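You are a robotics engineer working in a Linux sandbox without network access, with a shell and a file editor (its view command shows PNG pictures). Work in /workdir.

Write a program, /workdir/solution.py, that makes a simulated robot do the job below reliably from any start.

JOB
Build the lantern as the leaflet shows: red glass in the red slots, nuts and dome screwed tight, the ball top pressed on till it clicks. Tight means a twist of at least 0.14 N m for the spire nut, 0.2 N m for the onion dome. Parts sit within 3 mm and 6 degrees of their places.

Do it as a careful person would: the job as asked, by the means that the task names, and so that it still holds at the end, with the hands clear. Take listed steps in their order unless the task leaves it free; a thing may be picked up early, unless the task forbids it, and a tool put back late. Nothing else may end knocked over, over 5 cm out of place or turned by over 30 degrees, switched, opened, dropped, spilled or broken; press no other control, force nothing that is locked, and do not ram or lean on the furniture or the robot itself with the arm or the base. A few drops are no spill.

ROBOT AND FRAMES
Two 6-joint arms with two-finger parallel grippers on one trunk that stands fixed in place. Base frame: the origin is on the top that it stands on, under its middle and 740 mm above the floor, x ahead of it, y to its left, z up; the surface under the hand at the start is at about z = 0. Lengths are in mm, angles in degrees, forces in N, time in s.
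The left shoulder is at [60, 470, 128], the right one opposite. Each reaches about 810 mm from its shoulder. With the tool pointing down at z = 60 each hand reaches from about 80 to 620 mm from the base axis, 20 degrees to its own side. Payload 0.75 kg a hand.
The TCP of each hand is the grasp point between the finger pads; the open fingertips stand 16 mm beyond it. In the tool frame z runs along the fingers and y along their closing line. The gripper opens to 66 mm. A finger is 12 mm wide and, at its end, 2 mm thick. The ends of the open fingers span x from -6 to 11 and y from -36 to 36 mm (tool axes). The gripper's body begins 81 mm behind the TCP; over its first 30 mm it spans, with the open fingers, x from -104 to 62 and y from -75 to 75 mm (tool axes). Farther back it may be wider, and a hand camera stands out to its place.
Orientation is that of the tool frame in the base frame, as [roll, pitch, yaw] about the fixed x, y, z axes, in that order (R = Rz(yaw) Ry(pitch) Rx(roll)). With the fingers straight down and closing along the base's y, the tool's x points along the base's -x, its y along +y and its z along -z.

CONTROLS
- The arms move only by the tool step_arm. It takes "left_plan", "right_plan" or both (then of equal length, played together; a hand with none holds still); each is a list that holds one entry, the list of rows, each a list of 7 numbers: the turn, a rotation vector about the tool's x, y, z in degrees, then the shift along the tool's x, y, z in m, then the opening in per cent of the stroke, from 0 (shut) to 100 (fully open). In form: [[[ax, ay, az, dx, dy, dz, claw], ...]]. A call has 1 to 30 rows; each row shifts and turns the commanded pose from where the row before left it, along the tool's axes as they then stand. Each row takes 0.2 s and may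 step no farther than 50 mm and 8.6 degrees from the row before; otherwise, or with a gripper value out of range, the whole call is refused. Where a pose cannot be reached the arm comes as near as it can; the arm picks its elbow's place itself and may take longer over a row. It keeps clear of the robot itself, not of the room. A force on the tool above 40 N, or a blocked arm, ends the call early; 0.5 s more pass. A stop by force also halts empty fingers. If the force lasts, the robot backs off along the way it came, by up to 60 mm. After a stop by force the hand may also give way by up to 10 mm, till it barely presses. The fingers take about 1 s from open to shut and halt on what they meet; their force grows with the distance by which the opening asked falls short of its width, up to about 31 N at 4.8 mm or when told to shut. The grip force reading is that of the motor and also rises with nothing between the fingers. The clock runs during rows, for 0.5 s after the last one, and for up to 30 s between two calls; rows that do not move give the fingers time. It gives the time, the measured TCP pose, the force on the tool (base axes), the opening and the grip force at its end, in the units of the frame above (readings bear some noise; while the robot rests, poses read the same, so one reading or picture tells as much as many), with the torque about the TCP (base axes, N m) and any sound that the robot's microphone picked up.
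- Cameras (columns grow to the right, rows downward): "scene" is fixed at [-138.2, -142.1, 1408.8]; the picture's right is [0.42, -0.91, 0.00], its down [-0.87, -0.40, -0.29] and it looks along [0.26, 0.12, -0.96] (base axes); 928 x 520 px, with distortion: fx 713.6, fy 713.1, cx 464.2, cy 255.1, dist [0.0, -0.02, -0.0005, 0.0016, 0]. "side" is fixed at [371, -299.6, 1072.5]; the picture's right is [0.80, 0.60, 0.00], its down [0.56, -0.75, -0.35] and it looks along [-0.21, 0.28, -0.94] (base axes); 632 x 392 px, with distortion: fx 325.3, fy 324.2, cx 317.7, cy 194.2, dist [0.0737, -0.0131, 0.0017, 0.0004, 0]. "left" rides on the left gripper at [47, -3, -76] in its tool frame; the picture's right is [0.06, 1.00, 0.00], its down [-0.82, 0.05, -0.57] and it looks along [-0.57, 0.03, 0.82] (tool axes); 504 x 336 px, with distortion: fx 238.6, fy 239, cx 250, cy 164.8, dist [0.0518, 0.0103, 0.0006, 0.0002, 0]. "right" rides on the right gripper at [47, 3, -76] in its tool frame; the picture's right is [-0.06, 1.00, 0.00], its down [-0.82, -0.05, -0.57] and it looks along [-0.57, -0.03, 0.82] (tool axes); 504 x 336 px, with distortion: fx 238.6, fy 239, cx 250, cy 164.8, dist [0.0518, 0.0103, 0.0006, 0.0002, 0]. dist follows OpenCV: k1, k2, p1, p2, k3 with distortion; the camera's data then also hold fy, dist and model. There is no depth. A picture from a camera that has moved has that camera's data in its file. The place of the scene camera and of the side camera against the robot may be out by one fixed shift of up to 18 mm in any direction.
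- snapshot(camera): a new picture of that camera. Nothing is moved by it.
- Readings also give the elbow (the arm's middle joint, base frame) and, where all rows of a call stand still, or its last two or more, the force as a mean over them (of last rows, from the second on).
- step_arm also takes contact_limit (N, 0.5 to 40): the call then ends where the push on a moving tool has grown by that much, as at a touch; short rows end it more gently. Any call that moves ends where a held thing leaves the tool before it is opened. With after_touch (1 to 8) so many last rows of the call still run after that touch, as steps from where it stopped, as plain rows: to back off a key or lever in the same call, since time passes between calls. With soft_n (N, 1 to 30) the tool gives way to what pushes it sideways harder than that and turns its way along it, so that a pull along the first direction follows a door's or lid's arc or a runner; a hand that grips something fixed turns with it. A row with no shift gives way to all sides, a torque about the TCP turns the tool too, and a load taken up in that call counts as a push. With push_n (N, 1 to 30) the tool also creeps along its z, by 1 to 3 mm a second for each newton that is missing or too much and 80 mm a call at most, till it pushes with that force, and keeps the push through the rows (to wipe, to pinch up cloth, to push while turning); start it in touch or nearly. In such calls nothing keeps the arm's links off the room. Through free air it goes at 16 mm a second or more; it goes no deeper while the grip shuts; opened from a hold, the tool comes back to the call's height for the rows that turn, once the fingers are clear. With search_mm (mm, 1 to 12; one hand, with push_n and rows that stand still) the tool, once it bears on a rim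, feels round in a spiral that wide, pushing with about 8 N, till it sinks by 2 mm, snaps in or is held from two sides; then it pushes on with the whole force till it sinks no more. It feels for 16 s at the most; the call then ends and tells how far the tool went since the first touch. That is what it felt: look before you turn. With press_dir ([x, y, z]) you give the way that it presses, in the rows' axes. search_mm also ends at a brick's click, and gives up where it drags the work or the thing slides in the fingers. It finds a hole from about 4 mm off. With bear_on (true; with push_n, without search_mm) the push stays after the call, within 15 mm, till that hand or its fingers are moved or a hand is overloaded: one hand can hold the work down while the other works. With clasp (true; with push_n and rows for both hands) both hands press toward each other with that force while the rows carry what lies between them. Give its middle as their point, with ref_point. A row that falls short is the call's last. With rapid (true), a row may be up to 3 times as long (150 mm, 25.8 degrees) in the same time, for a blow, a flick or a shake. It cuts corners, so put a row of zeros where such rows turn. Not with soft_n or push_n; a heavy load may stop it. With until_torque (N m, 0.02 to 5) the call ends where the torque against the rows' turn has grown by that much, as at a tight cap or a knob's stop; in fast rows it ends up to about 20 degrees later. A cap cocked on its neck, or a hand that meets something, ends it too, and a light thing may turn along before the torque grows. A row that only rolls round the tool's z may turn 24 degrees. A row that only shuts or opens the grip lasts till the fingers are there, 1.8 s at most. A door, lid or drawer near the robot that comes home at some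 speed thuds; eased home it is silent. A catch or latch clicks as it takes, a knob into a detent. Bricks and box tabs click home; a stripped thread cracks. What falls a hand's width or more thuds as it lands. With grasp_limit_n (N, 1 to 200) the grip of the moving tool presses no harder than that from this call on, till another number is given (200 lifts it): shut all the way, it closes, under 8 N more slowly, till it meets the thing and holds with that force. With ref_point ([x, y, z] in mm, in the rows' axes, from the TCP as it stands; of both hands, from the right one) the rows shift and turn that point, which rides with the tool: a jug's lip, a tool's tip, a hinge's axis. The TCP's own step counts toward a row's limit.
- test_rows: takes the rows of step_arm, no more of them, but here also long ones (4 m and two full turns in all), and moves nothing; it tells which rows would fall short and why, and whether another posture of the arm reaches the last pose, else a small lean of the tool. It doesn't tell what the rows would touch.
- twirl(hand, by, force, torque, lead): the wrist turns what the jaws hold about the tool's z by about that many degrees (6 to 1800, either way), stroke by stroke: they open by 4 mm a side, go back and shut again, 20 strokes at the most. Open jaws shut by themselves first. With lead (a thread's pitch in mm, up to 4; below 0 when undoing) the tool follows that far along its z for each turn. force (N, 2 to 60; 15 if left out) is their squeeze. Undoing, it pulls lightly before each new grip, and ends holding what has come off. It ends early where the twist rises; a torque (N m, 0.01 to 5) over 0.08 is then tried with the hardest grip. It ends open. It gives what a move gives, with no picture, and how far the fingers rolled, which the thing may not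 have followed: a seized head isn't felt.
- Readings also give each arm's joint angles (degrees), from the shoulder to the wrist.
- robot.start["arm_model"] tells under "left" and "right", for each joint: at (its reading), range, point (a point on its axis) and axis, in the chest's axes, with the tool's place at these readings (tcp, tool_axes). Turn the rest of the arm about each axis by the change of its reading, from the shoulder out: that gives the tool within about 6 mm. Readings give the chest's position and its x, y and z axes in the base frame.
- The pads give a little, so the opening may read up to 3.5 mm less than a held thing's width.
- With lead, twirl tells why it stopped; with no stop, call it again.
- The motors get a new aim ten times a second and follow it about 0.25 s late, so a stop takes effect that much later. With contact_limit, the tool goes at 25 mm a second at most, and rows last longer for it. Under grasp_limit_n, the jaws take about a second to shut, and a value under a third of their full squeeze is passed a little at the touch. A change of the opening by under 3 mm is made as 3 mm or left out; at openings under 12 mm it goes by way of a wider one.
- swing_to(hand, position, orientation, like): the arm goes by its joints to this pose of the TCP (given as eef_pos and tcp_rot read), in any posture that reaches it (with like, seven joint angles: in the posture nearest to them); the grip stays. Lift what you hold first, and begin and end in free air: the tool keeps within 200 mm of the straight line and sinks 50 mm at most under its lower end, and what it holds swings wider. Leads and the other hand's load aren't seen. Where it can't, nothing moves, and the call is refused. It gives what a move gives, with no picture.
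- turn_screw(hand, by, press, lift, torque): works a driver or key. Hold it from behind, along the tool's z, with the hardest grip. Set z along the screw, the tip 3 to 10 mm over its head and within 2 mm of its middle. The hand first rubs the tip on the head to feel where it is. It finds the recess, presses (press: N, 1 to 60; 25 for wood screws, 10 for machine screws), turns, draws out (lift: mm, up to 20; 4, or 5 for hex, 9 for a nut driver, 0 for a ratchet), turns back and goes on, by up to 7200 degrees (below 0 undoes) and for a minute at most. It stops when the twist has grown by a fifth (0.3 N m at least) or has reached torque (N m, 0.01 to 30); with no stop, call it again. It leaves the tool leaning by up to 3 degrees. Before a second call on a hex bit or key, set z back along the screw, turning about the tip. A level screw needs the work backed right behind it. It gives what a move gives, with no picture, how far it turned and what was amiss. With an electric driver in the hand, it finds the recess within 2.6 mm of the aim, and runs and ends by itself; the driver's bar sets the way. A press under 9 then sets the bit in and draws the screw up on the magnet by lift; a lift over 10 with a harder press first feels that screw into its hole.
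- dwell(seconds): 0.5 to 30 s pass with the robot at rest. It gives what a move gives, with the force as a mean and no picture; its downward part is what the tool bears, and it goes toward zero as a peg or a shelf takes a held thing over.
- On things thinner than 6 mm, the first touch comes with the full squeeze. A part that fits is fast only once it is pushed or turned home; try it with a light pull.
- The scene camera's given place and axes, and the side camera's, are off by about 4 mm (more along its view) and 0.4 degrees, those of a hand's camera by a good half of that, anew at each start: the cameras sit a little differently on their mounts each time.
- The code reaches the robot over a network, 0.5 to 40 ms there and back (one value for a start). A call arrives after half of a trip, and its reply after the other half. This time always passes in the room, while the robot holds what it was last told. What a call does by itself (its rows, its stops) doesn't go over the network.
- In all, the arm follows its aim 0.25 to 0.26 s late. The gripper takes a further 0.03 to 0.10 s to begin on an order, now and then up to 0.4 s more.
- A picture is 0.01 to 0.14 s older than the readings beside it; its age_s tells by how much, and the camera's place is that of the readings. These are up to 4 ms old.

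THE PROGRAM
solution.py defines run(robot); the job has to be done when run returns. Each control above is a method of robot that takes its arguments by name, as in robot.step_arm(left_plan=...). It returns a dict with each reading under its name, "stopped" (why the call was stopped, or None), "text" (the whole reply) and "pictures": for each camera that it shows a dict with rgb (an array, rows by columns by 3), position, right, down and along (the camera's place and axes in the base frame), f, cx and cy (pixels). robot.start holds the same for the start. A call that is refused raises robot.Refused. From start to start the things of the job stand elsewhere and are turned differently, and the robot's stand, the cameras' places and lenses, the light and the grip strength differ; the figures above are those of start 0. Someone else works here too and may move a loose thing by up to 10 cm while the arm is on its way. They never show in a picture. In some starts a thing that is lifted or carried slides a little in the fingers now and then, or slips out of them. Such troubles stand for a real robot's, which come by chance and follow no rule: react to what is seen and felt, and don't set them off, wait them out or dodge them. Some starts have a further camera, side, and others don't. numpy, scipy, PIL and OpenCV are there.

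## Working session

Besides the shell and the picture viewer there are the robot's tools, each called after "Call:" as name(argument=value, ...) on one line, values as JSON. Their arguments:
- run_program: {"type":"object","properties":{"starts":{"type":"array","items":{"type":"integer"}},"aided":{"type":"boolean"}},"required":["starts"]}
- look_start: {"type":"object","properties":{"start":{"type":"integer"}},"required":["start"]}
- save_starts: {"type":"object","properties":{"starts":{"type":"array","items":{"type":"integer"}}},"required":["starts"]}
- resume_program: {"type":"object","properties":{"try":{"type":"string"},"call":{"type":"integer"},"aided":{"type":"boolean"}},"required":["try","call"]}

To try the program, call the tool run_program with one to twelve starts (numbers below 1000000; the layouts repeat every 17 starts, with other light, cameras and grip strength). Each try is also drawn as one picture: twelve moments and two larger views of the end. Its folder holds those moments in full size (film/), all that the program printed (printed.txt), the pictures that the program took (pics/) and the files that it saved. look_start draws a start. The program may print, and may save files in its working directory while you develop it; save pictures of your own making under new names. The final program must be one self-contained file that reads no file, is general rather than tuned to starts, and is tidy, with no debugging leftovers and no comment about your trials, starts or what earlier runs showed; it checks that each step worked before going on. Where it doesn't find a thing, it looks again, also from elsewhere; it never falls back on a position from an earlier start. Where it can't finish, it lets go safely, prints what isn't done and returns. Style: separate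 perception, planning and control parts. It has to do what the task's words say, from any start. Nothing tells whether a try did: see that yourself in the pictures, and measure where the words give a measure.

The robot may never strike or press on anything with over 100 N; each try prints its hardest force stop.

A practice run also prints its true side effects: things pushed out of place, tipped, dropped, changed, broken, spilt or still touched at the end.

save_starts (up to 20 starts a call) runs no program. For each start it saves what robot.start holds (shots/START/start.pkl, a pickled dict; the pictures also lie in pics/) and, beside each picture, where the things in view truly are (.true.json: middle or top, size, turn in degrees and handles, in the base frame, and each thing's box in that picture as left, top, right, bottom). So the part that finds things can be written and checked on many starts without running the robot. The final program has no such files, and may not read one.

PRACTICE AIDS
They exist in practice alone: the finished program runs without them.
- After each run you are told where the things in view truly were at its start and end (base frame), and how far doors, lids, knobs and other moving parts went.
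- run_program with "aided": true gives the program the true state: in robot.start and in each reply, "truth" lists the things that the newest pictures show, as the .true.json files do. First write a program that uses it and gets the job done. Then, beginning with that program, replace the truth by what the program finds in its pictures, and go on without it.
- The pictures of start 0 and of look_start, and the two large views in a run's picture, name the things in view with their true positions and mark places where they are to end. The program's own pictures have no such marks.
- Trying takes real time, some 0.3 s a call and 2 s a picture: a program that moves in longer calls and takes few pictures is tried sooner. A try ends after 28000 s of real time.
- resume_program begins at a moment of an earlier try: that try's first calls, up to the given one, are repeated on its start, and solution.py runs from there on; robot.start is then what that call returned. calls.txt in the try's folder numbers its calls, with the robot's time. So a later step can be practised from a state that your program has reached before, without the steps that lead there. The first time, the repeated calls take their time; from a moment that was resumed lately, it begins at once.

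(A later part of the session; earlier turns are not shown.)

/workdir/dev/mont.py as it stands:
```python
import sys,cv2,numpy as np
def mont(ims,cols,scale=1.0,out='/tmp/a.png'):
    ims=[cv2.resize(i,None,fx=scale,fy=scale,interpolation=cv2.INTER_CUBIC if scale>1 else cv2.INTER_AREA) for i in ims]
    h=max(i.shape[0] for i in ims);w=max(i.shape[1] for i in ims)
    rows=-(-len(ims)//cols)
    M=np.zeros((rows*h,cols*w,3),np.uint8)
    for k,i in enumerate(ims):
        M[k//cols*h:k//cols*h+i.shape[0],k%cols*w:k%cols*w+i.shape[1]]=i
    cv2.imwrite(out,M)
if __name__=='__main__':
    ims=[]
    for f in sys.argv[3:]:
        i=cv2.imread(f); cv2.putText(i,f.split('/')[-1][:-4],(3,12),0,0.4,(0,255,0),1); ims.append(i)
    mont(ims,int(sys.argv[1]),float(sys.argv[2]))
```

View /tmp/a.png

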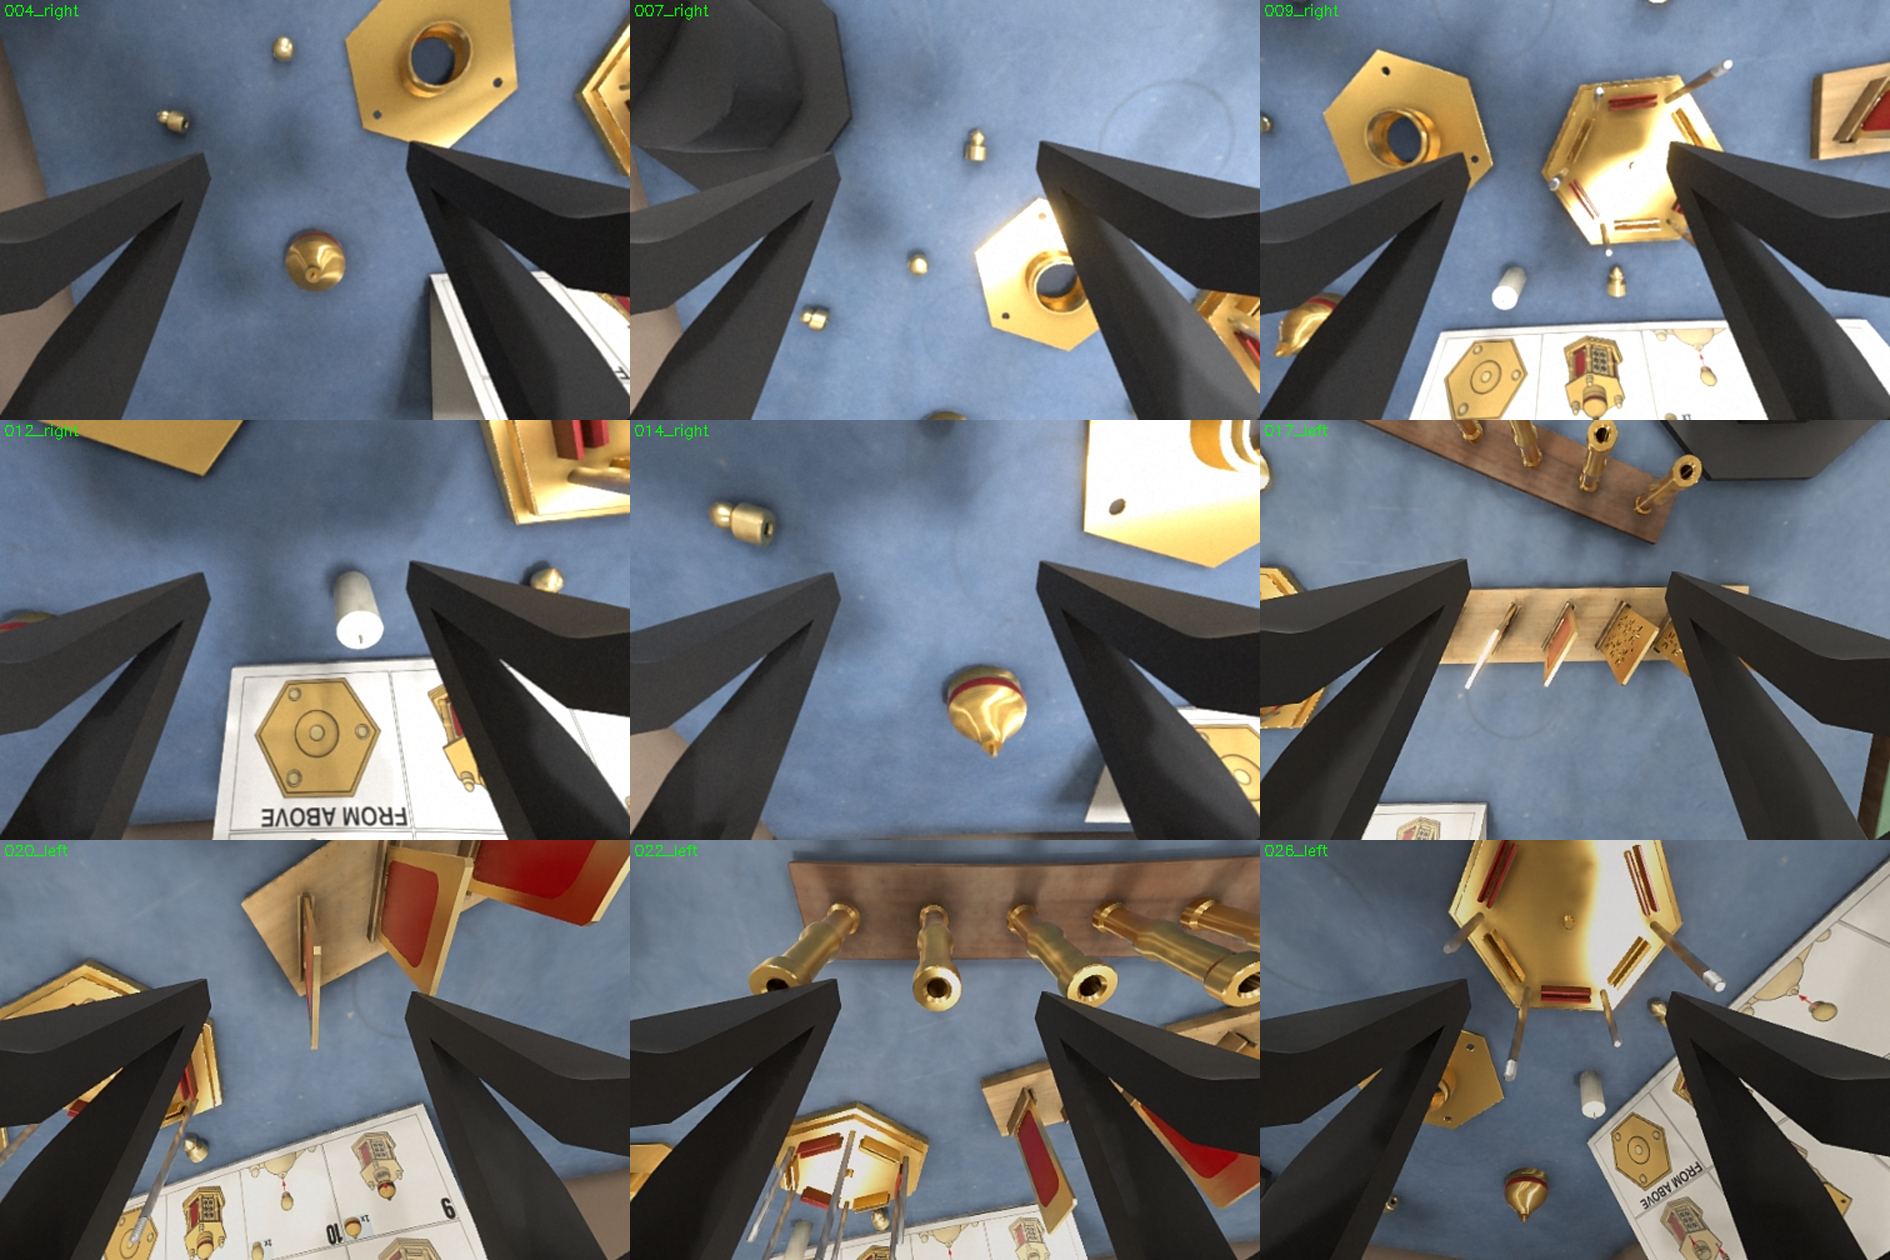

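```bash
cd /workdir; python3 -c "
import pickle
L=pickle.load(open('runs/002_start0/log.pkl','rb'))
for o in L: print(list(o.keys()), sorted(set(t['name'] for t in o.get('truth',[]))), {k:v for k,v in list(o['pictures'].values())[0].items() if k in('position','age_s')})
print(L[0]['truth'][0])
"
cat > solution.py <<'EOF'
import numpy as np, time, pickle
from scipy.spatial.transform import Rotation as Rot
def rpy(v): return Rot.from_euler('xyz', v, degrees=True).as_matrix()
def down(yaw, pitch=0):
    return Rot.from_euler('z', yaw, degrees=True).as_matrix() @ Rot.from_euler('y', pitch, degrees=True).as_matrix() @ np.diag([-1.,1,-1])
LOG=[]
class A:
    def __init__(s, robot, h):
        s.r=robot; s.h=h; st=robot.start
        s.p=np.array(st[h+'_eef_pos']); s.R=rpy(st[h+'_tcp_rot']); s.g=100
    def go(s,p,R,g=None,**kw):
        p=np.array(p,float)
        if g is not None: s.g=g
        rv=Rot.from_matrix(s.R.T@R).as_rotvec(degrees=True)
        n=int(max(1,np.ceil(np.linalg.norm(p-s.p)/30),np.ceil(np.linalg.norm(rv)/8)))
        rows=[];Rc=s.R
        for i in range(n):
            d=Rc.T@(p-s.p)/n/1000
            rows.append([*map(float,rv/n),*map(float,d),s.g]); Rc=Rc@Rot.from_rotvec(rv/n,degrees=True).as_matrix()
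        t=time.time()
        o=s.r.step_arm(**{s.h+'_plan':[rows]},**kw)
        s.p=p;s.R=R; s.o=o
        print(s.h,'cmd',p.round(1),'err',(np.array(o[s.h+'_eef_pos'])-p).round(1),Rot.from_matrix(rpy(o[s.h+'_tcp_rot'])@R.T).as_rotvec(degrees=True).round(1),o[s.h+'_force'],o['stopped'],'t',o['t'], [l for l in o['text'].split('\n') if not l.startswith(('left','right','t:','chest'))])
        return o
    def snap(s,c=None):
        o=s.r.snapshot(camera=c or s.h); LOG.append((s.h,s.o,o)); return o
def run(robot):
    R=A(robot,'right'); L=A(robot,'left')
    R.go([300,-300,220],down(0,0))
    L.go([400,130,230],down(0,-15)); L.snap()
    L.go([440,130,190],down(0,-15)); L.snap()
    L.go([420,30,200],down(0,-15)); L.snap()
    L.go([420,110,110],down(0,-5)); L.snap()
    L.go([400,110,230],down(0,0))
    L.go([316,100,150],down(-90,-10)); L.snap()
    L.go([316,15,160],down(-90,25)); L.snap()
    L.go([260,15,160],down(0,25)); L.snap()
    L.go([316,15,160],down(-45,10)); L.snap()
    L.go([300,250,230],down(0,0))
    R.go([400,-60,200],down(0,-15)); R.snap()
    R.go([400,-130,130],down(20,-15)); R.snap()
    R.go([300,-250,130],down(0,0))
    R.go([272,-191,60],down(0,0)); R.snap()
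    R.go([272,-250,60],down(90,-10)); R.snap()
    R.go([180,-255,50],down(0,0)); R.snap()
    R.go([180,-255,40],down(90,0)); R.snap()
    R.go([330,-340,100],down(0,0)); 
    R.go([380,-330,60],down(0,-15)); R.snap()
    R.go([280,-410,100],down(0,0)); 
    R.go([280,-410,40],down(0,0)); R.snap()
    R.go([280,-410,40],down(70,0)); R.snap()
    R.go([280,-310,140],down(70,0)); 
    R.go([166,20,140],down(90,0)); 
    R.go([166,40,60],down(90,0)); R.snap()
    R.go([166,20,140],down(90,0)); 
    R.go([250,-250,200],down(45,0))
    # small steps
    for k in range(8): R.go([251+k,-250,200],down(45,0))
    for k in range(8): R.go([256-2*k,-250,200],down(45,0))
    for k in range(6): R.go([242,-250,202+2*k],down(45,0))
    pickle.dump(LOG,open('log.pkl','wb'))
EOF
```

```text
['stopped', 'text', 'taken', 'truth', 'pictures'] ['candle socket', 'lantern base', 'lantern column', 'lantern roof', 'pierced brass panel', 'red glass panel', 'short candle'] {'position': array([205.7, 395.2, 305.6]), 'age_s': 0.023}
['stopped', 'text', 'taken', 'truth', 'pictures'] ['candle socket', 'lantern base', 'lantern column', 'lantern roof', 'pierced brass panel', 'red glass panel', 'short candle'] {'position': array([ 343.6, -295. ,  302.3]), 'age_s': 0.023}
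['stopped', 'text', 'taken', 'truth', 'pictures'] ['candle socket', 'lantern base', 'lantern column', 'lantern roof', 'pierced brass panel', 'red glass panel', 'short candle'] {'position': array([-138.2, -142.1, 1408.8]), 'age_s': 0.111}
['stopped', 'text', 'taken', 'truth', 'pictures'] ['candle socket', 'lantern base', 'lantern column', 'lantern roof', 'pierced brass panel', 'red glass panel', 'short candle'] {'position': array([ 142.6, -278.2,  287.8]), 'age_s': 0.044}
['stopped', 'text', 'taken', 'truth', 'pictures'] ['candle socket', 'lantern base', 'lantern column', 'lantern roof', 'pierced brass panel', 'red glass panel', 'short candle'] {'position': array([298.1, -31.9, 294.4]), 'age_s': 0.027}
['stopped', 'text', 'taken', 'truth', 'pictures'] ['candle socket', 'lantern base', 'lantern column', 'lantern roof', 'pierced brass panel', 'red glass panel', 'short candle'] {'position': array([ 335.8, -127.8,  166.1]), 'age_s': 0.032}
['stopped', 'text', 'taken', 'truth', 'pictures'] ['candle socket', 'lantern base', 'lantern column', 'lantern roof', 'pierced brass panel', 'red glass panel', 'short candle'] {'position': array([ 260.9, -331. ,  172.2]), 'age_s': 0.033}
['stopped', 'text', 'taken', 'truth', 'pictures'] ['candle socket', 'lantern base', 'lantern column', 'lantern roof', 'pierced brass panel', 'red glass panel', 'short candle'] {'position': array([236.4, 300.9, 289.4]), 'age_s': 0.042}
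['stopped', 'text', 'taken', 'truth', 'pictures'] ['candle socket', 'lantern base', 'lantern column', 'lantern roof', 'pierced brass panel', 'red glass panel', 'short candle'] {'position': array([246.5, 221.8, 210.8]), 'age_s': 0.035}
['stopped', 'text', 'taken', 'truth', 'pictures'] ['candle socket', 'lantern base', 'lantern column', 'lantern roof', 'pierced brass panel', 'red glass panel', 'short candle'] {'position': array([ 75.5, 192.3, 201.4]), 'age_s': 0.037}
['stopped', 'text', 'taken', 'truth', 'pictures'] ['candle socket', 'lantern base', 'lantern column', 'lantern roof', 'pierced brass panel', 'red glass panel', 'short candle'] {'position': array([286.5,  54. , 248.5]), 'age_s': 0.054}
{'name': 'lantern base', 'centre': [316.0, 15.0, 63.0], 'size': [172.0, 149.0, 126.0], 'yaw': 88.0, 'tilt': 0, 'foot_top_z': [0.0, 126.0]}
```

Call:
run_program(starts=[0])

```text
start 0: the program ran to its end; ended at 66 s after 68 calls; force stops 0; side effects: none; picture: runs/003_start0/film.png
truly, at the start (base frame, mm): lantern base middle [316.0, 15.0, 63.0], turned 88.0 degrees; candle socket middle [166.0, 47.0, 14.0], turned 5.0 degrees; short candle middle [419.0, -112.0, 29.0], turned 112.0 degrees; lantern column middle [184.0, 370.0, 60.0], turned -110.0 degrees; pierced brass panel middle [288.0, 449.0, 59.0], turned -29.0 degrees; lantern column middle [167.0, 323.0, 60.0], turned -110.0 degrees; red glass panel middle [292.0, 299.0, 59.0], turned -29.0 degrees; lantern column middle [150.0, 276.0, 60.0], turned -110.0 degrees; pierced brass panel middle [290.0, 399.0, 59.0], turned -29.0 degrees; lantern column middle [133.0, 229.0, 60.0], turned -110.0 degrees; red glass panel middle [293.0, 249.0, 59.0], turned -29.0 degrees; lantern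 column middle [116.0, 182.0, 60.0], turned -110.0 degrees; pierced brass panel middle [291.0, 349.0, 59.0], turned -29.0 degrees; lantern column middle [99.0, 135.0, 60.0], turned -110.0 degrees; red glass panel middle [294.0, 199.0, 59.0], turned -29.0 degrees; lantern roof middle [272.0, -191.0, 14.0], turned -112.0 degrees
truly, at the end (base frame, mm): lantern base middle [316.0, 15.0, 63.0], turned 88.0 degrees; candle socket middle [166.0, 47.0, 14.0], turned 5.0 degrees; short candle middle [419.0, -112.0, 29.0], turned 112.0 degrees; lantern column middle [184.0, 370.0, 60.0], turned -110.0 degrees; pierced brass panel middle [288.0, 449.0, 59.0], turned -29.0 degrees; lantern column middle [167.0, 323.0, 60.0], turned -110.0 degrees; red glass panel middle [292.0, 299.0, 59.0], turned -29.0 degrees; lantern column middle [150.0, 276.0, 60.0], turned -110.0 degrees; pierced brass panel middle [290.0, 399.0, 59.0], turned -29.0 degrees; lantern column middle [133.0, 229.0, 60.0], turned -110.0 degrees; red glass panel middle [293.0, 249.0, 59.0], turned -29.0 degrees; lantern column middle [116.0, 182.0, 60.0], turned -110.0 degrees; pierced brass panel middle [291.0, 349.0, 59.0], turned -29.0 degrees; lantern column middle [99.0, 135.0, 60.0], turned -110.0 degrees; red glass panel middle [294.0, 199.0, 59.0], turned -29.0 degrees; lantern roof middle [272.0, -191.0, 14.0], turned -112.0 degrees
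 -7.8] None t 55.7 ['hardest press of base, trunk or arm so far: 45 N', 'stops so far: 1']
right cmd [ 256. -250.  200.] err [  2.3 -47.1  70.7] [ 5.1  0.8 35. ] [-4.7, -4.2, -3.8] None t 56.4 ['hardest press of base, trunk or arm so far: 45 N', 'stops so far: 1']
right cmd [ 254. -250.  200.] err [  4.4 -47.   70.7] [ 5.1  0.8 35. ] [0.1, -0.8, 1.9] None t 57.1 ['hardest press of base, trunk or arm so far: 45 N', 'stops so far: 1']
right cmd [ 252. -250.  200.] err [  6.1 -46.9  70.6] [ 5.1  0.8 35.1] [5.7, 3.6, 5.8] None t 57.8 ['hardest press of base, trunk or arm so far: 45 N', 'stops so far: 1']
right cmd [ 250. -250.  200.] err [  7.3 -46.7  70.2] [ 5.   0.8 35.1] [6.9, 5.3, 5.2] None t 58.6 ['hardest press of base, trunk or arm so far: 45 N', 'stops so far: 1']
right cmd [ 248. -250.  200.] err [  8.4 -47.1  68.9] [ 5.   1.2 35.1] [10.2, 7.1, 5.4] None t 59.3 ['hardest press of base, trunk or arm so far: 45 N', 'stops so far: 1']
right cmd [ 246. -250.  200.] err [  8.3 -48.5  68.7] [ 5.   1.2 35.1] [9.8, 7.7, 5.5] None t 60.0 ['hardest press of base, trunk or arm so far: 45 N', 'stops so far: 1']
right cmd [ 244. -250.  200.] err [  8.6 -49.2  68.6] [ 5.   1.2 35.1] [10.3, 7.2, 5.5] None t 60.7 ['hardest press of base, trunk or arm so far: 45 N', 'stops so far: 1']
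right cmd [ 242. -250.  200.] err [  8.3 -51.2  67.5] [ 4.8  1.4 35.1] [9.6, 7.7, 7.2] None t 61.4 ['hardest press of base, trunk or arm so far: 45 N', 'stops so far: 1']
right cmd [ 242. -250.  202.] err [  7.8 -51.7  65.6] [ 4.9  1.5 35.1] [4.0, 4.5, -2.2] None t 62.1 ['hardest press of base, trunk or arm so far: 45 N', 'stops so far: 1']
right cmd [ 242. -250.  204.] err [  6.7 -52.7  63.8] [ 4.7  1.8 35.1] [2.1, 0.4, -7.3] None t 62.9 ['hardest press of base, trunk or arm so far: 45 N', 'stops so far: 1']
right cmd [ 242. -250.  206.] err [  6.9 -52.6  64.6] [ 4.7  1.8 35.2] [-0.4, 1.2, -7.8] None t 63.6 ['hardest press of base, trunk or arm so far: 45 N', 'stops so far: 1']
right cmd [ 242. -250.  208.] err [  6.8 -53.3  63.3] [ 4.7  1.8 35.1] [0.4, 0.8, -7.5] None t 64.3 ['hardest press of base, trunk or arm so far: 45 N', 'stops so far: 1']
right cmd [ 242. -250.  210.] err [  6.9 -53.3  64.4] [ 4.8  1.6 35.1] [-0.2, 0.5, -8.2] None t 65.0 ['hardest press of base, trunk or arm so far: 45 N', 'stops so far: 1']
right cmd [ 242. -250.  212.] err [  6.5 -53.5  63.4] [ 4.8  1.6 35.1] [0.4, -0.1, -7.5] None t 65.8 ['hardest press of base, trunk or arm so far: 45 N', 'stops so far: 1']
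```

```bash
cd /workdir; head -32 runs/003_start0/printed.txt | cut -c1-330; python3 dev/mont.py 2 1.9 $(ls runs/003_start0/pics/*_{right,left}.png | sort | tail -n +3 | sed -n '2,4p;9p')
```

```text
right cmd [ 300. -300.  220.] err [-0.5 -0.1 -1.4] [-0.1  0.6  0. ] [10.5, 8.0, 5.3] None t 2.4 []
left cmd [400. 130. 230.] err [-2.2  5.2  2.1] [-0.   0.3  0.2] [-8.0, 10.8, -5.1] None t 3.9 []
left cmd [440. 130. 190.] err [-2.2  3.5  1.5] [0.2 0.2 0.2] [-15.2, 14.7, -7.8] None t 4.8 []
left cmd [420.  30. 200.] err [0.8 1.7 2.7] [ 0.   0.1 -0.1] [-16.6, 22.9, -11.0] None t 6.2 []
left cmd [420. 110. 110.] err [  3.6  -2.  -15.1] [1.4 0.9 0.2] [16.9, -18.1, 0.7] None t 7.7 []
left cmd [400. 110. 230.] err [ 1.3  2.2 -6.3] [0.8 0.2 0.1] [-11.3, 11.8, -11.4] None t 9.2 []
left cmd [316. 100. 150.] err [  3.4   1.3 -10.4] [1.6 0.6 0.6] [12.3, -16.0, 2.4] None t 12.1 []
left cmd [316.  15. 160.] err [ 1.  16.6 -0.7] [-6.4 -0.3  0.2] [-6.3, 14.3, -2.4] None t 13.7 []
left cmd [260.  15. 160.] err [ 48.3  17.2 -12.4] [ -4.8  -3.9 -79.2] [7.6, -15.7, 3.1] None t 14.7 []
left cmd [316.  15. 160.] err [  6.9 -37.7 -16.2] [ -3.9  -3.1 -78.1] [12.9, -22.9, 3.2] None t 16.5 []
left cmd [300. 250. 230.] err [  42.8 -263.4  -61.7] [   6.    -1.9 -118.6] [-2.8, 3.3, 0.0] None t 17.4 []
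right cmd [400. -60. 200.] err [-27.9 -71.5  11.8] [ 0.5  3.6 -0.1] [-10.2, -15.6, -8.2] None t 19.4 []
right cmd [ 400. -130.  130.] err [-33.1 -65.2  -0.5] [-0.5  4.9 -0.3] [10.9, 11.7, 1.3] None t 20.7 []
right cmd [ 300. -250.  130.] err [-28.4 -63.8  11.4] [0.4 3.8 0.4] [10.8, 6.7, -0.3] None t 22.4 []
right cmd [ 272. -191.   60.] err [-32.8 -64.5  22.7] [1.1 3.  0.1] [1.1, 0.5, 6.9] None t 23.8 []
right cmd [ 272. -250.   60.] err [-34.4 -60.4  13.4] [ 0.3  4.  -0.2] [9.9, 8.6, -3.2] None t 26.7 []
right cmd [ 180. -255.   50.] err [  2.9 -64.4  20.3] [ 4.6  1.  35. ] [-4.0, -4.4, -1.1] stopped in row 9 (right hand): the arm was blocked (upper arm on something outside); the commanded pose is now the measured one t 29.0 ['the right upper arm leant on something, up to 45 N', 'hardest press of base, trunk or arm so far: 45 N'
right cmd [ 180. -255.   40.] err [  5.3 -60.4  24.8] [ 5.2 -0.1 34.7] [-0.5, -0.5, 6.1] None t 31.9 ['the right upper arm leant on something, up to 6 N', 'hardest press of base, trunk or arm so far: 45 N', 'stops so far: 1']
right cmd [ 330. -340.  100.] err [24.4 37.6 17. ] [ 5.1  0.8 35.6] [-11.8, -5.6, -3.5] None t 35.0 ['hardest press of base, trunk or arm so far: 45 N', 'stops so far: 1']
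right cmd [ 380. -330.   60.] err [11.6 66.7 25.2] [ 4.8  0.6 35.2] [1.5, 1.1, 6.0] None t 36.1 ['hardest press of base, trunk or arm so far: 45 N', 'stops so far: 1']
right cmd [ 280. -410.  100.] err [77.5 22.4  4. ] [ 5.4  1.6 34.7] [12.0, 3.5, -3.7] None t 37.6 ['hardest press of base, trunk or arm so far: 45 N', 'stops so far: 1']
right cmd [ 280. -410.   40.] err [77.2 26.4 16.7] [ 4.9  0.2 34.7] [1.8, -1.1, 6.8] None t 38.6 ['hardest press of base, trunk or arm so far: 45 N', 'stops so far: 1']
right cmd [ 280. -410.   40.] err [75.7 26.1 12.8] [ 5.3  0.4 34.8] [0.6, 0.8, 4.0] None t 40.9 ['hardest press of base, trunk or arm so far: 45 N', 'stops so far: 1']
right cmd [ 280. -310.  140.] err [20.7 -5.3 10.4] [ 5.   2.2 35.2] [2.2, 0.7, -7.8] None t 42.4 ['hardest press of base, trunk or arm so far: 45 N', 'stops so far: 1']
right cmd [166.  20. 140.] err [-143.5 -129.5   43.2] [ 4.7  0.3 35. ] [0.5, -12.8, -5.9] None t 45.4 ['hardest press of base, trunk or arm so far: 45 N', 'stops so far: 1']
right cmd [166.  40.  60.] err [-151.1 -138.1   96.8] [ 5.1  0.3 35.2] [1.8, 1.6, 5.7] None t 46.3 ['hardest press of base, trunk or arm so far: 45 N', 'stops so far: 1']
right cmd [166.  20. 140.] err [-139.4 -140.5   79.8] [ 2.9  0.7 35.1] [-1.9, 1.6, -7.1] None t 47.4 ['hardest press of base, trunk or arm so far: 45 N', 'stops so far: 1']
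right cmd [ 250. -250.  200.] err [  1.  -51.5  73.2] [ 5.1  0.6 35.2] [-8.0, -5.7, -8.3] None t 49.9 ['hardest press of base, trunk or arm so far: 45 N', 'stops so far: 1']
right cmd [ 251. -250.  200.] err [  1.8 -51.9  72.4] [ 5.1  0.7 35. ] [-7.3, -5.3, -8.3] None t 50.6 ['hardest press of base, trunk or arm so far: 45 N', 'stops so far: 1']
right cmd [ 252. -250.  200.] err [  1.1 -51.6  72.2] [ 5.1  0.8 35. ] [-7.6, -5.7, -5.8] None t 51.4 ['hardest press of base, trunk or arm so far: 45 N', 'stops so far: 1']
right cmd [ 253. -250.  200.] err [  0.6 -50.9  71.7] [ 5.1  0.9 35. ] [-7.7, -7.7, -6.9] None t 52.1 ['hardest press of base, trunk or arm so far: 45 N', 'stops so far: 1']
right cmd [ 254. -250.  200.] err [  0.2 -50.7  71.3] [ 5.   0.8 35. ] [-7.9, -4.9, -6.8] None t 52.8 ['hardest press of base, trunk or arm so far: 45 N', 'stops so far: 1']
```

View /tmp/a.png

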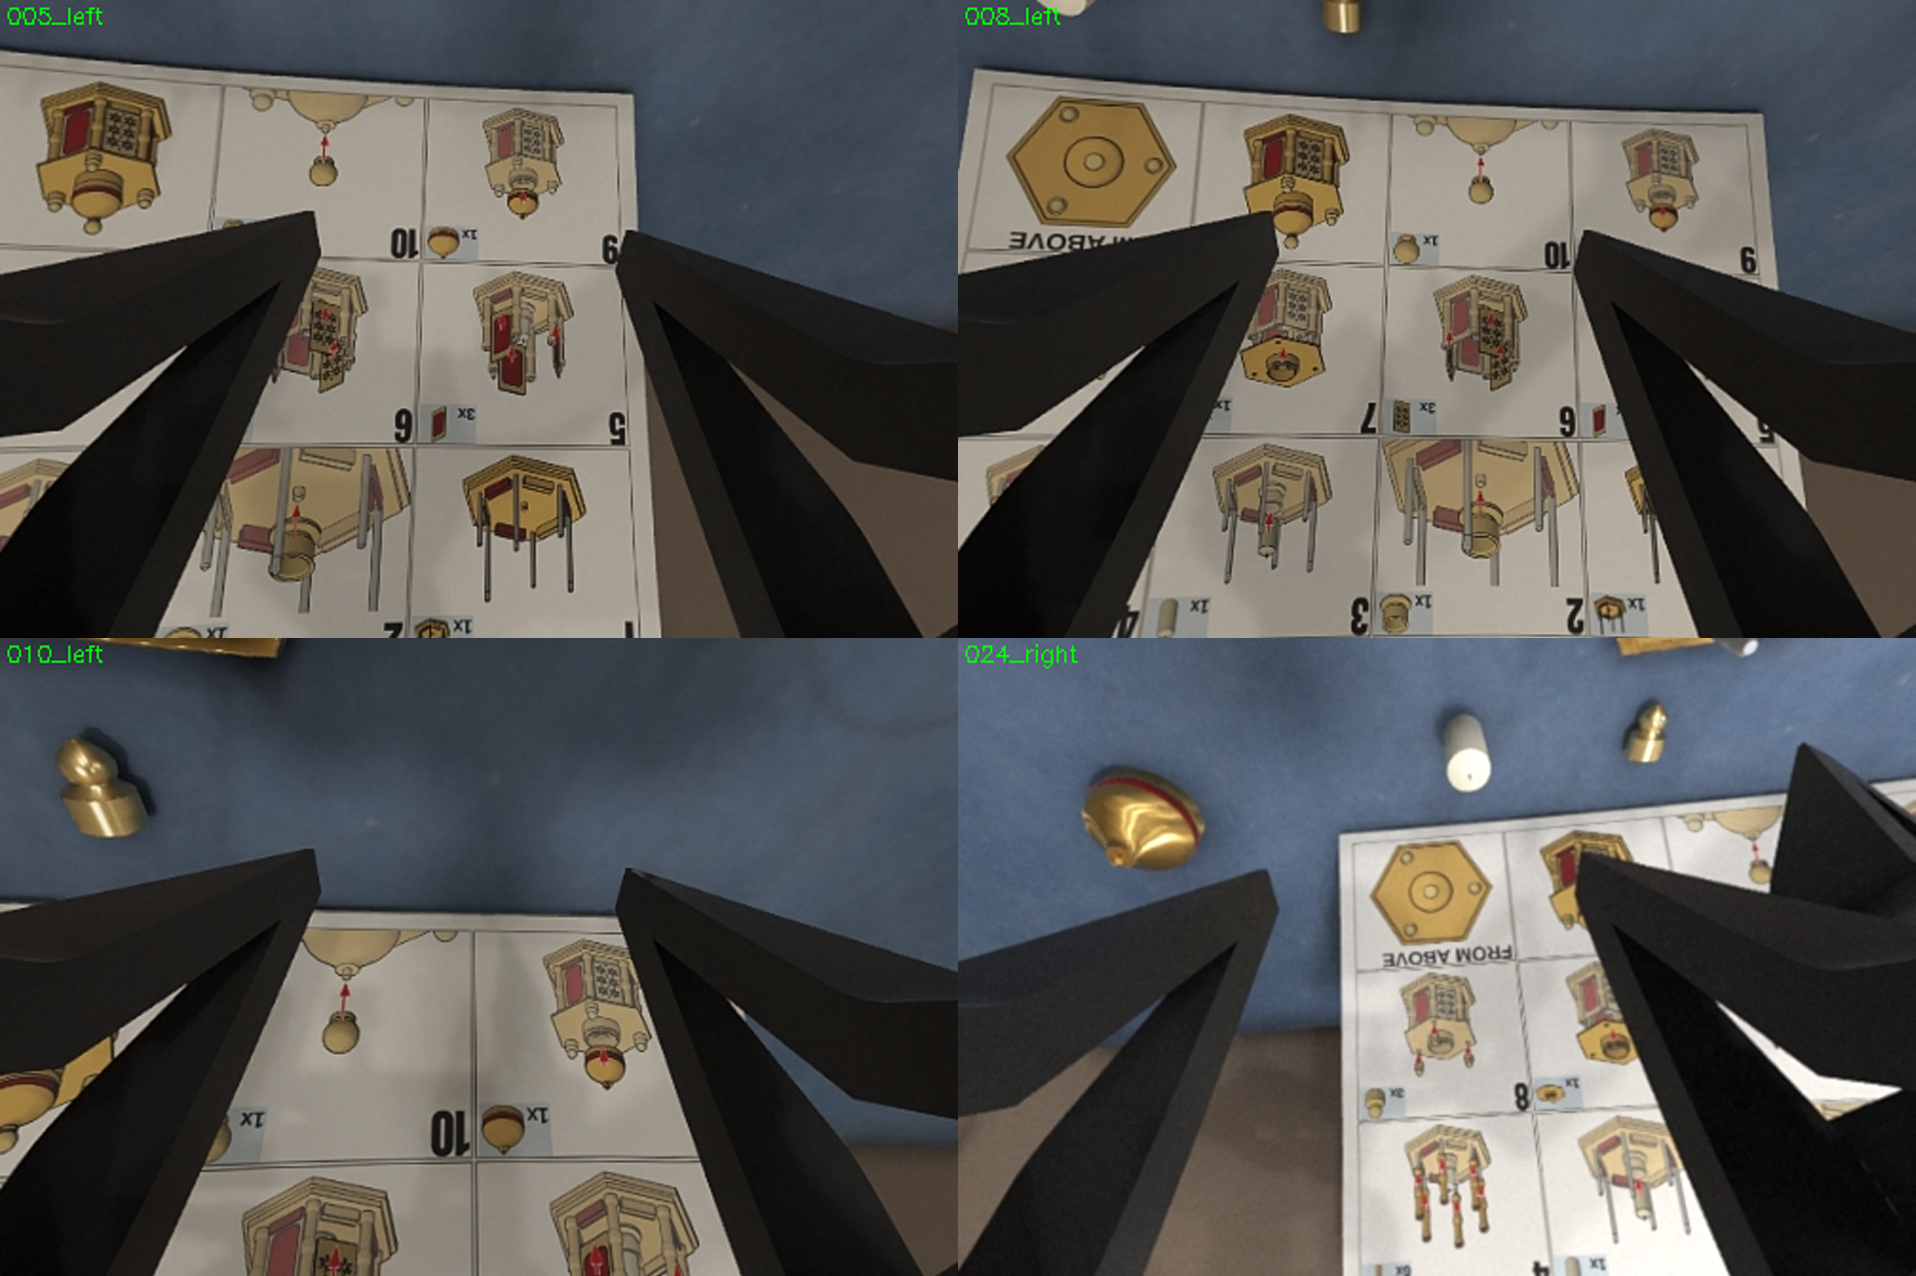

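```bash
cd /workdir; ls runs/003_start0/pics/*.png | tr '\n' ' ' | sed 's#runs/003_start0/pics/##g'; python3 dev/mont.py 3 1.25 $(ls runs/003_start0/pics/*_{right,left}.png | sort | tail -n +3 | sed -n '5,8p;11,15p'); cp /tmp/a.png /tmp/b.png; ls runs/003_start0/film; python3 dev/mont.py 2 0.8 $(ls runs/003_start0/film/* | sed -n '5,6p')
```

```text
000_left.png 000_right.png 000_scene.png 000_side.png 003_left.png 005_left.png 008_left.png 010_left.png 014_left.png 016_left.png 018_left.png 020_left.png 024_right.png 026_right.png 030_right.png 032_right.png 035_right.png 037_right.png 041_right.png 044_right.png 047_right.png 052_right.png 00_0s.png
01_6s.png
02_12s.png
03_17s.png
04_22s.png
05_29s.png
06_41s.png
07_46s.png
08_51s.png
09_56s.png
10_61s.png
11_66s.png
```

View /tmp/b.png

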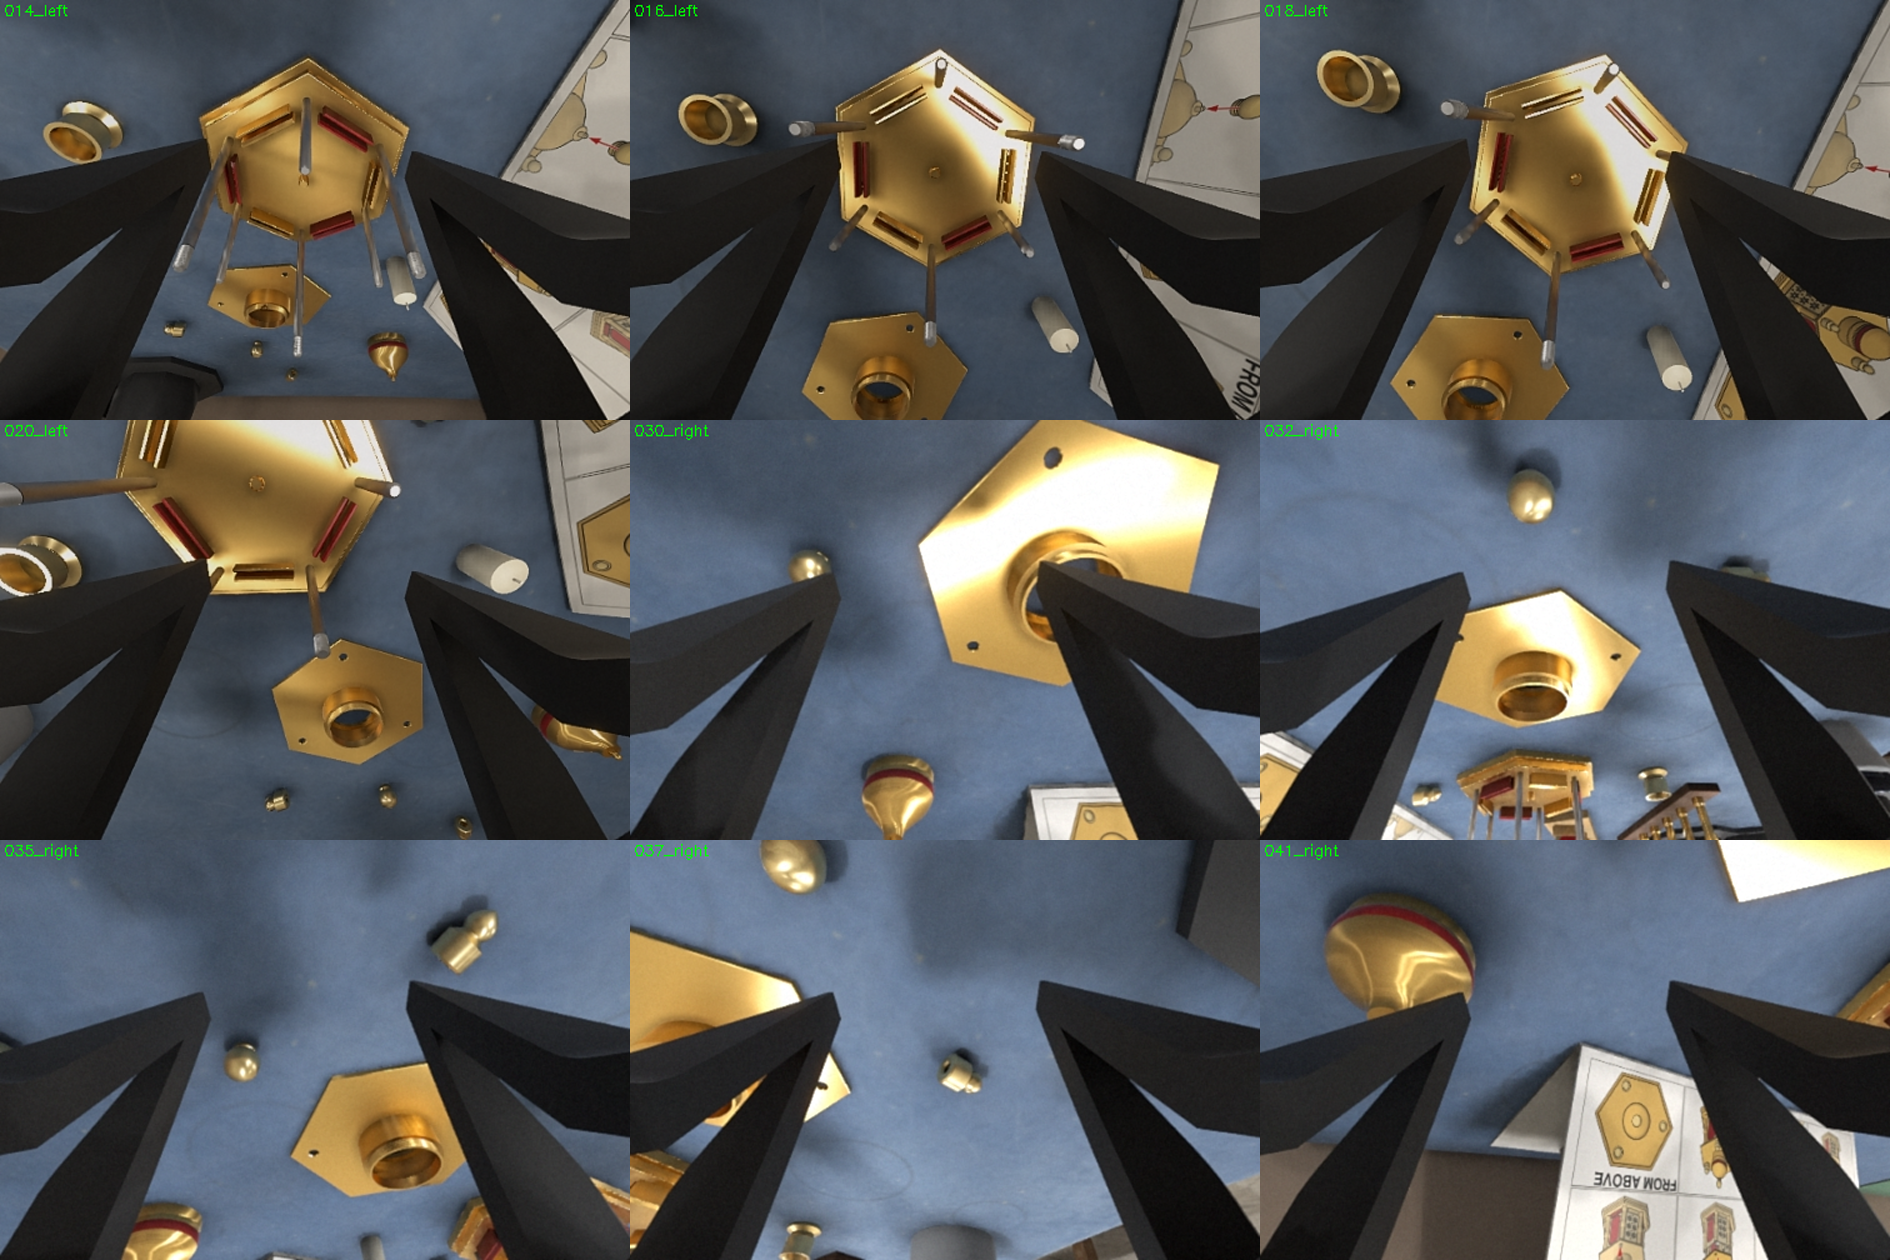

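View /tmp/a.png

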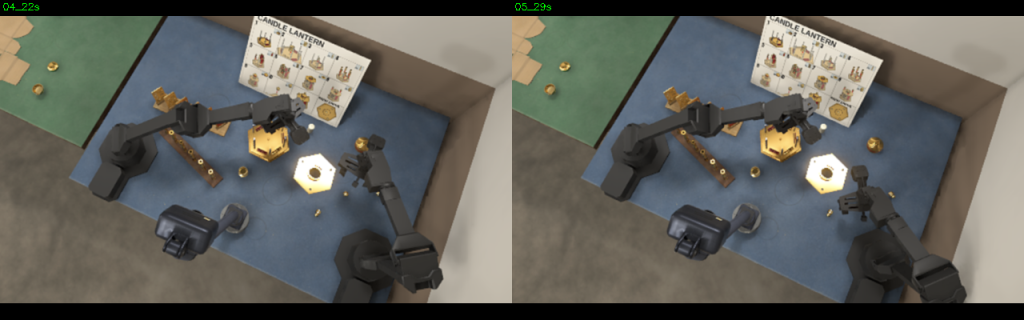

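```bash
cd /workdir; cat > dev/zoom.py <<'EOF'
import sys,cv2,numpy as np
def zoom(im,x0,y0,x1,y1,s,step=10,gamma=1.0):
    c=im[y0:y1,x0:x1]
    if gamma!=1: c=(255*(c/255.)**gamma).astype(np.uint8)
    c=cv2.resize(c,None,fx=s,fy=s,interpolation=cv2.INTER_CUBIC)
    for x in range(-(-x0//step)*step,x1,step):
        X=int((x-x0+.5)*s); cv2.line(c,(X,0),(X,6),(0,255,0),1)
        if x%(2*step)==0: cv2.putText(c,str(x),(X-12,18),0,.4,(0,255,0),1)
    for y in range(-(-y0//step)*step,y1,step):
        Y=int((y-y0+.5)*s); cv2.line(c,(0,Y),(6,Y),(0,255,0),1)
        if y%(2*step)==0: cv2.putText(c,str(y),(8,Y+4),0,.4,(0,255,0),1)
    return c
if __name__=='__main__':
    from mont import mont
    ims=[]
    for a in sys.argv[2:]:
        f,*r=a.split(','); ims.append(zoom(cv2.imread(f),*map(int,r)))
    mont(ims,int(sys.argv[1]))
EOF
cd dev; P=../runs/003_start0/pics; python3 zoom.py 2 $P/014_left.png,130,35,360,295,4 $P/016_left.png,115,30,375,290,4
```

```text
(no output)
```

View /tmp/a.png

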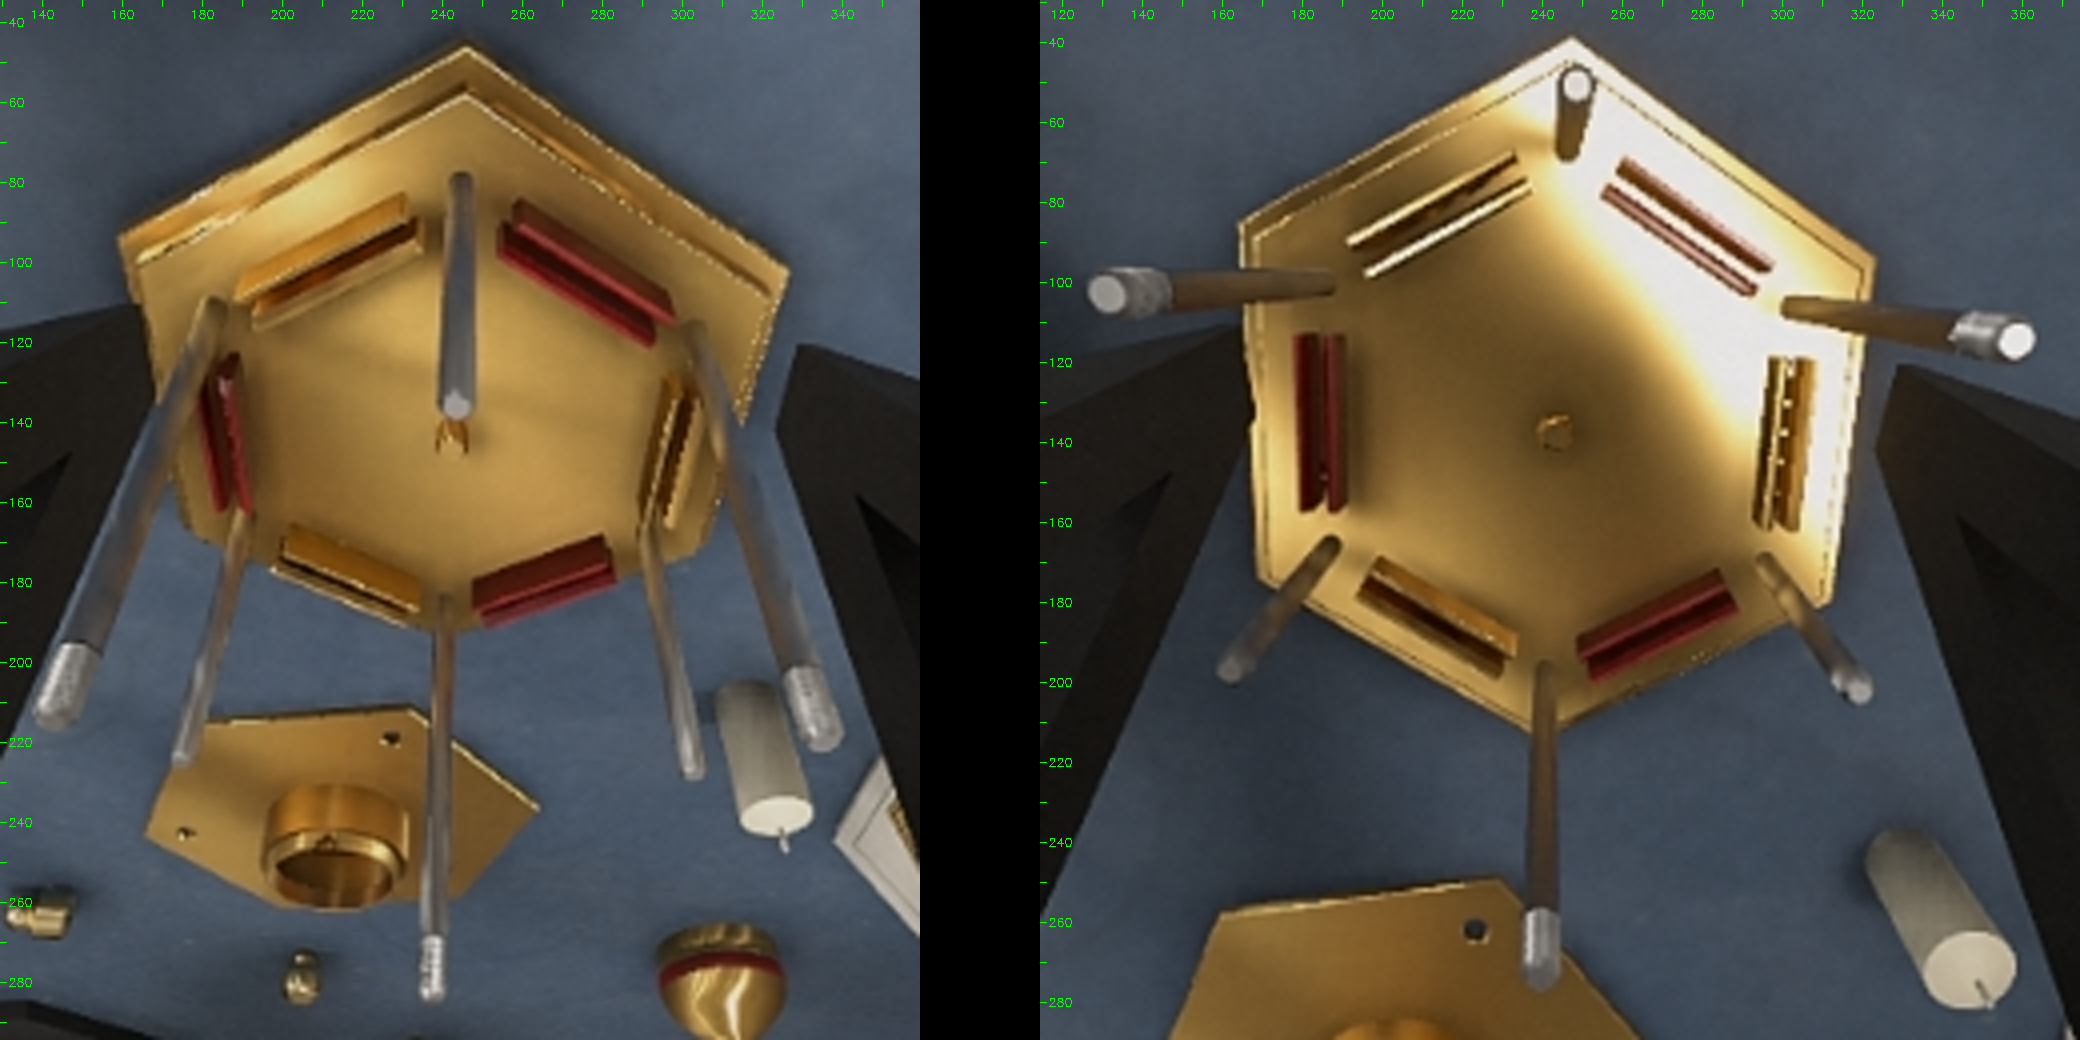

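```bash
cd /workdir/dev; cat > ba0.py <<'EOF'
import numpy as np, json, cv2
from scipy.optimize import least_squares
from scipy.spatial.transform import Rotation as Rot
def cam(f):
    j=json.load(open(f)); R=np.array([j['right'],j['down'],j['along']]).T; u,_,v=np.linalg.svd(R)
    return np.array(j['position']),u@v,j
def proj(P,p,R,j):
    X=(P-p)@R; x=X[:,:2]/X[:,2:]; r2=(x**2).sum(1,keepdims=True); k1,k2,p1,p2,_=j['dist']
    d=x*(1+k1*r2+k2*r2*r2)+np.c_[2*p1*x[:,0]*x[:,1]+p2*(r2[:,0]+2*x[:,0]**2),p1*(r2[:,0]+2*x[:,1]**2)+2*p2*x[:,0]*x[:,1]]
    return d*[j['f'],j['fy']]+[j['cx'],j['cy']]
if __name__=='__main__':
  A={'L':{0:(466,46),-1:(789,270),1:(120,238)},'U':{0:(466,93),1:(138,262),-1:(770,293),-2:(696,553),2:(186,527)},
  'B':{0:(460,182),1:(214,306),-1:(693,328),3:(446,600),-2:(650,535),2:(243,518)},'T':{0:(457,405),1:(57,712),-1:(822,736),3:(433,994),-2:(693,771),2:(182,757)},'P':{0:(452,443)}}
  B={'L':{0:(1572,38),1:(1240,223),-1:(1876,260)},'U':{0:(1572,62),1:(1256,238),-1:(1860,274),-2:(1818,598),2:(1268,572)},
  'B':{0:(1568,150),1:(1325,283),-1:(1793,307),-2:(1767,562),2:(1330,547),3:(1546,671)},'T':{0:(1577,85),1:(1107,293),-1:(2016,340),-2:(1859,689),2:(1230,669),3:(1541,975)},'P':{0:(1556,433)}}
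  V=[(cam('../runs/003_start0/pics/014_left.json'),A,(130,35,0)),(cam('../runs/003_start0/pics/016_left.json'),B,(115,30,1040))]
  def res(x):
    zl,ru,zu,rr,zs,zp=x[:6]; out=[]
    for i,((p,R,j),D,(x0,y0,o)) in enumerate(V):
        d=x[6+6*i:12+6*i]; P=[];U=[]
        for t,pts in D.items():
            for k,(X,Y) in pts.items():
                r,z={'L':(86,zl),'U':(ru,zu),'B':(rr,zu),'T':(rr,126 if k%2 else zs),'P':(0,zp)}[t]
                a=np.radians(88+60*k);P.append([316+r*np.cos(a),15+r*np.sin(a),z]);U.append([x0+(X-o)/4-.5,y0+Y/4-.5])
        out.append((proj(np.array(P),p+d[:3],Rot.from_rotvec(d[3:],degrees=True).as_matrix()@R,j)-U).ravel())
    return np.concatenate(out)
  r=least_squares(res,np.r_[6,80,14,62,90,22,np.zeros(12)]); print(r.x.round(2),r.fun.std())
EOF
python3 ba0.py
```

```text
[ 8.81 80.11 15.74 62.79 91.83 21.55  2.25  0.42 -1.22  0.74 -1.37 -2.68
  0.47 -0.84 -1.    0.76 -0.47 -2.39] 0.5285667873735167
```

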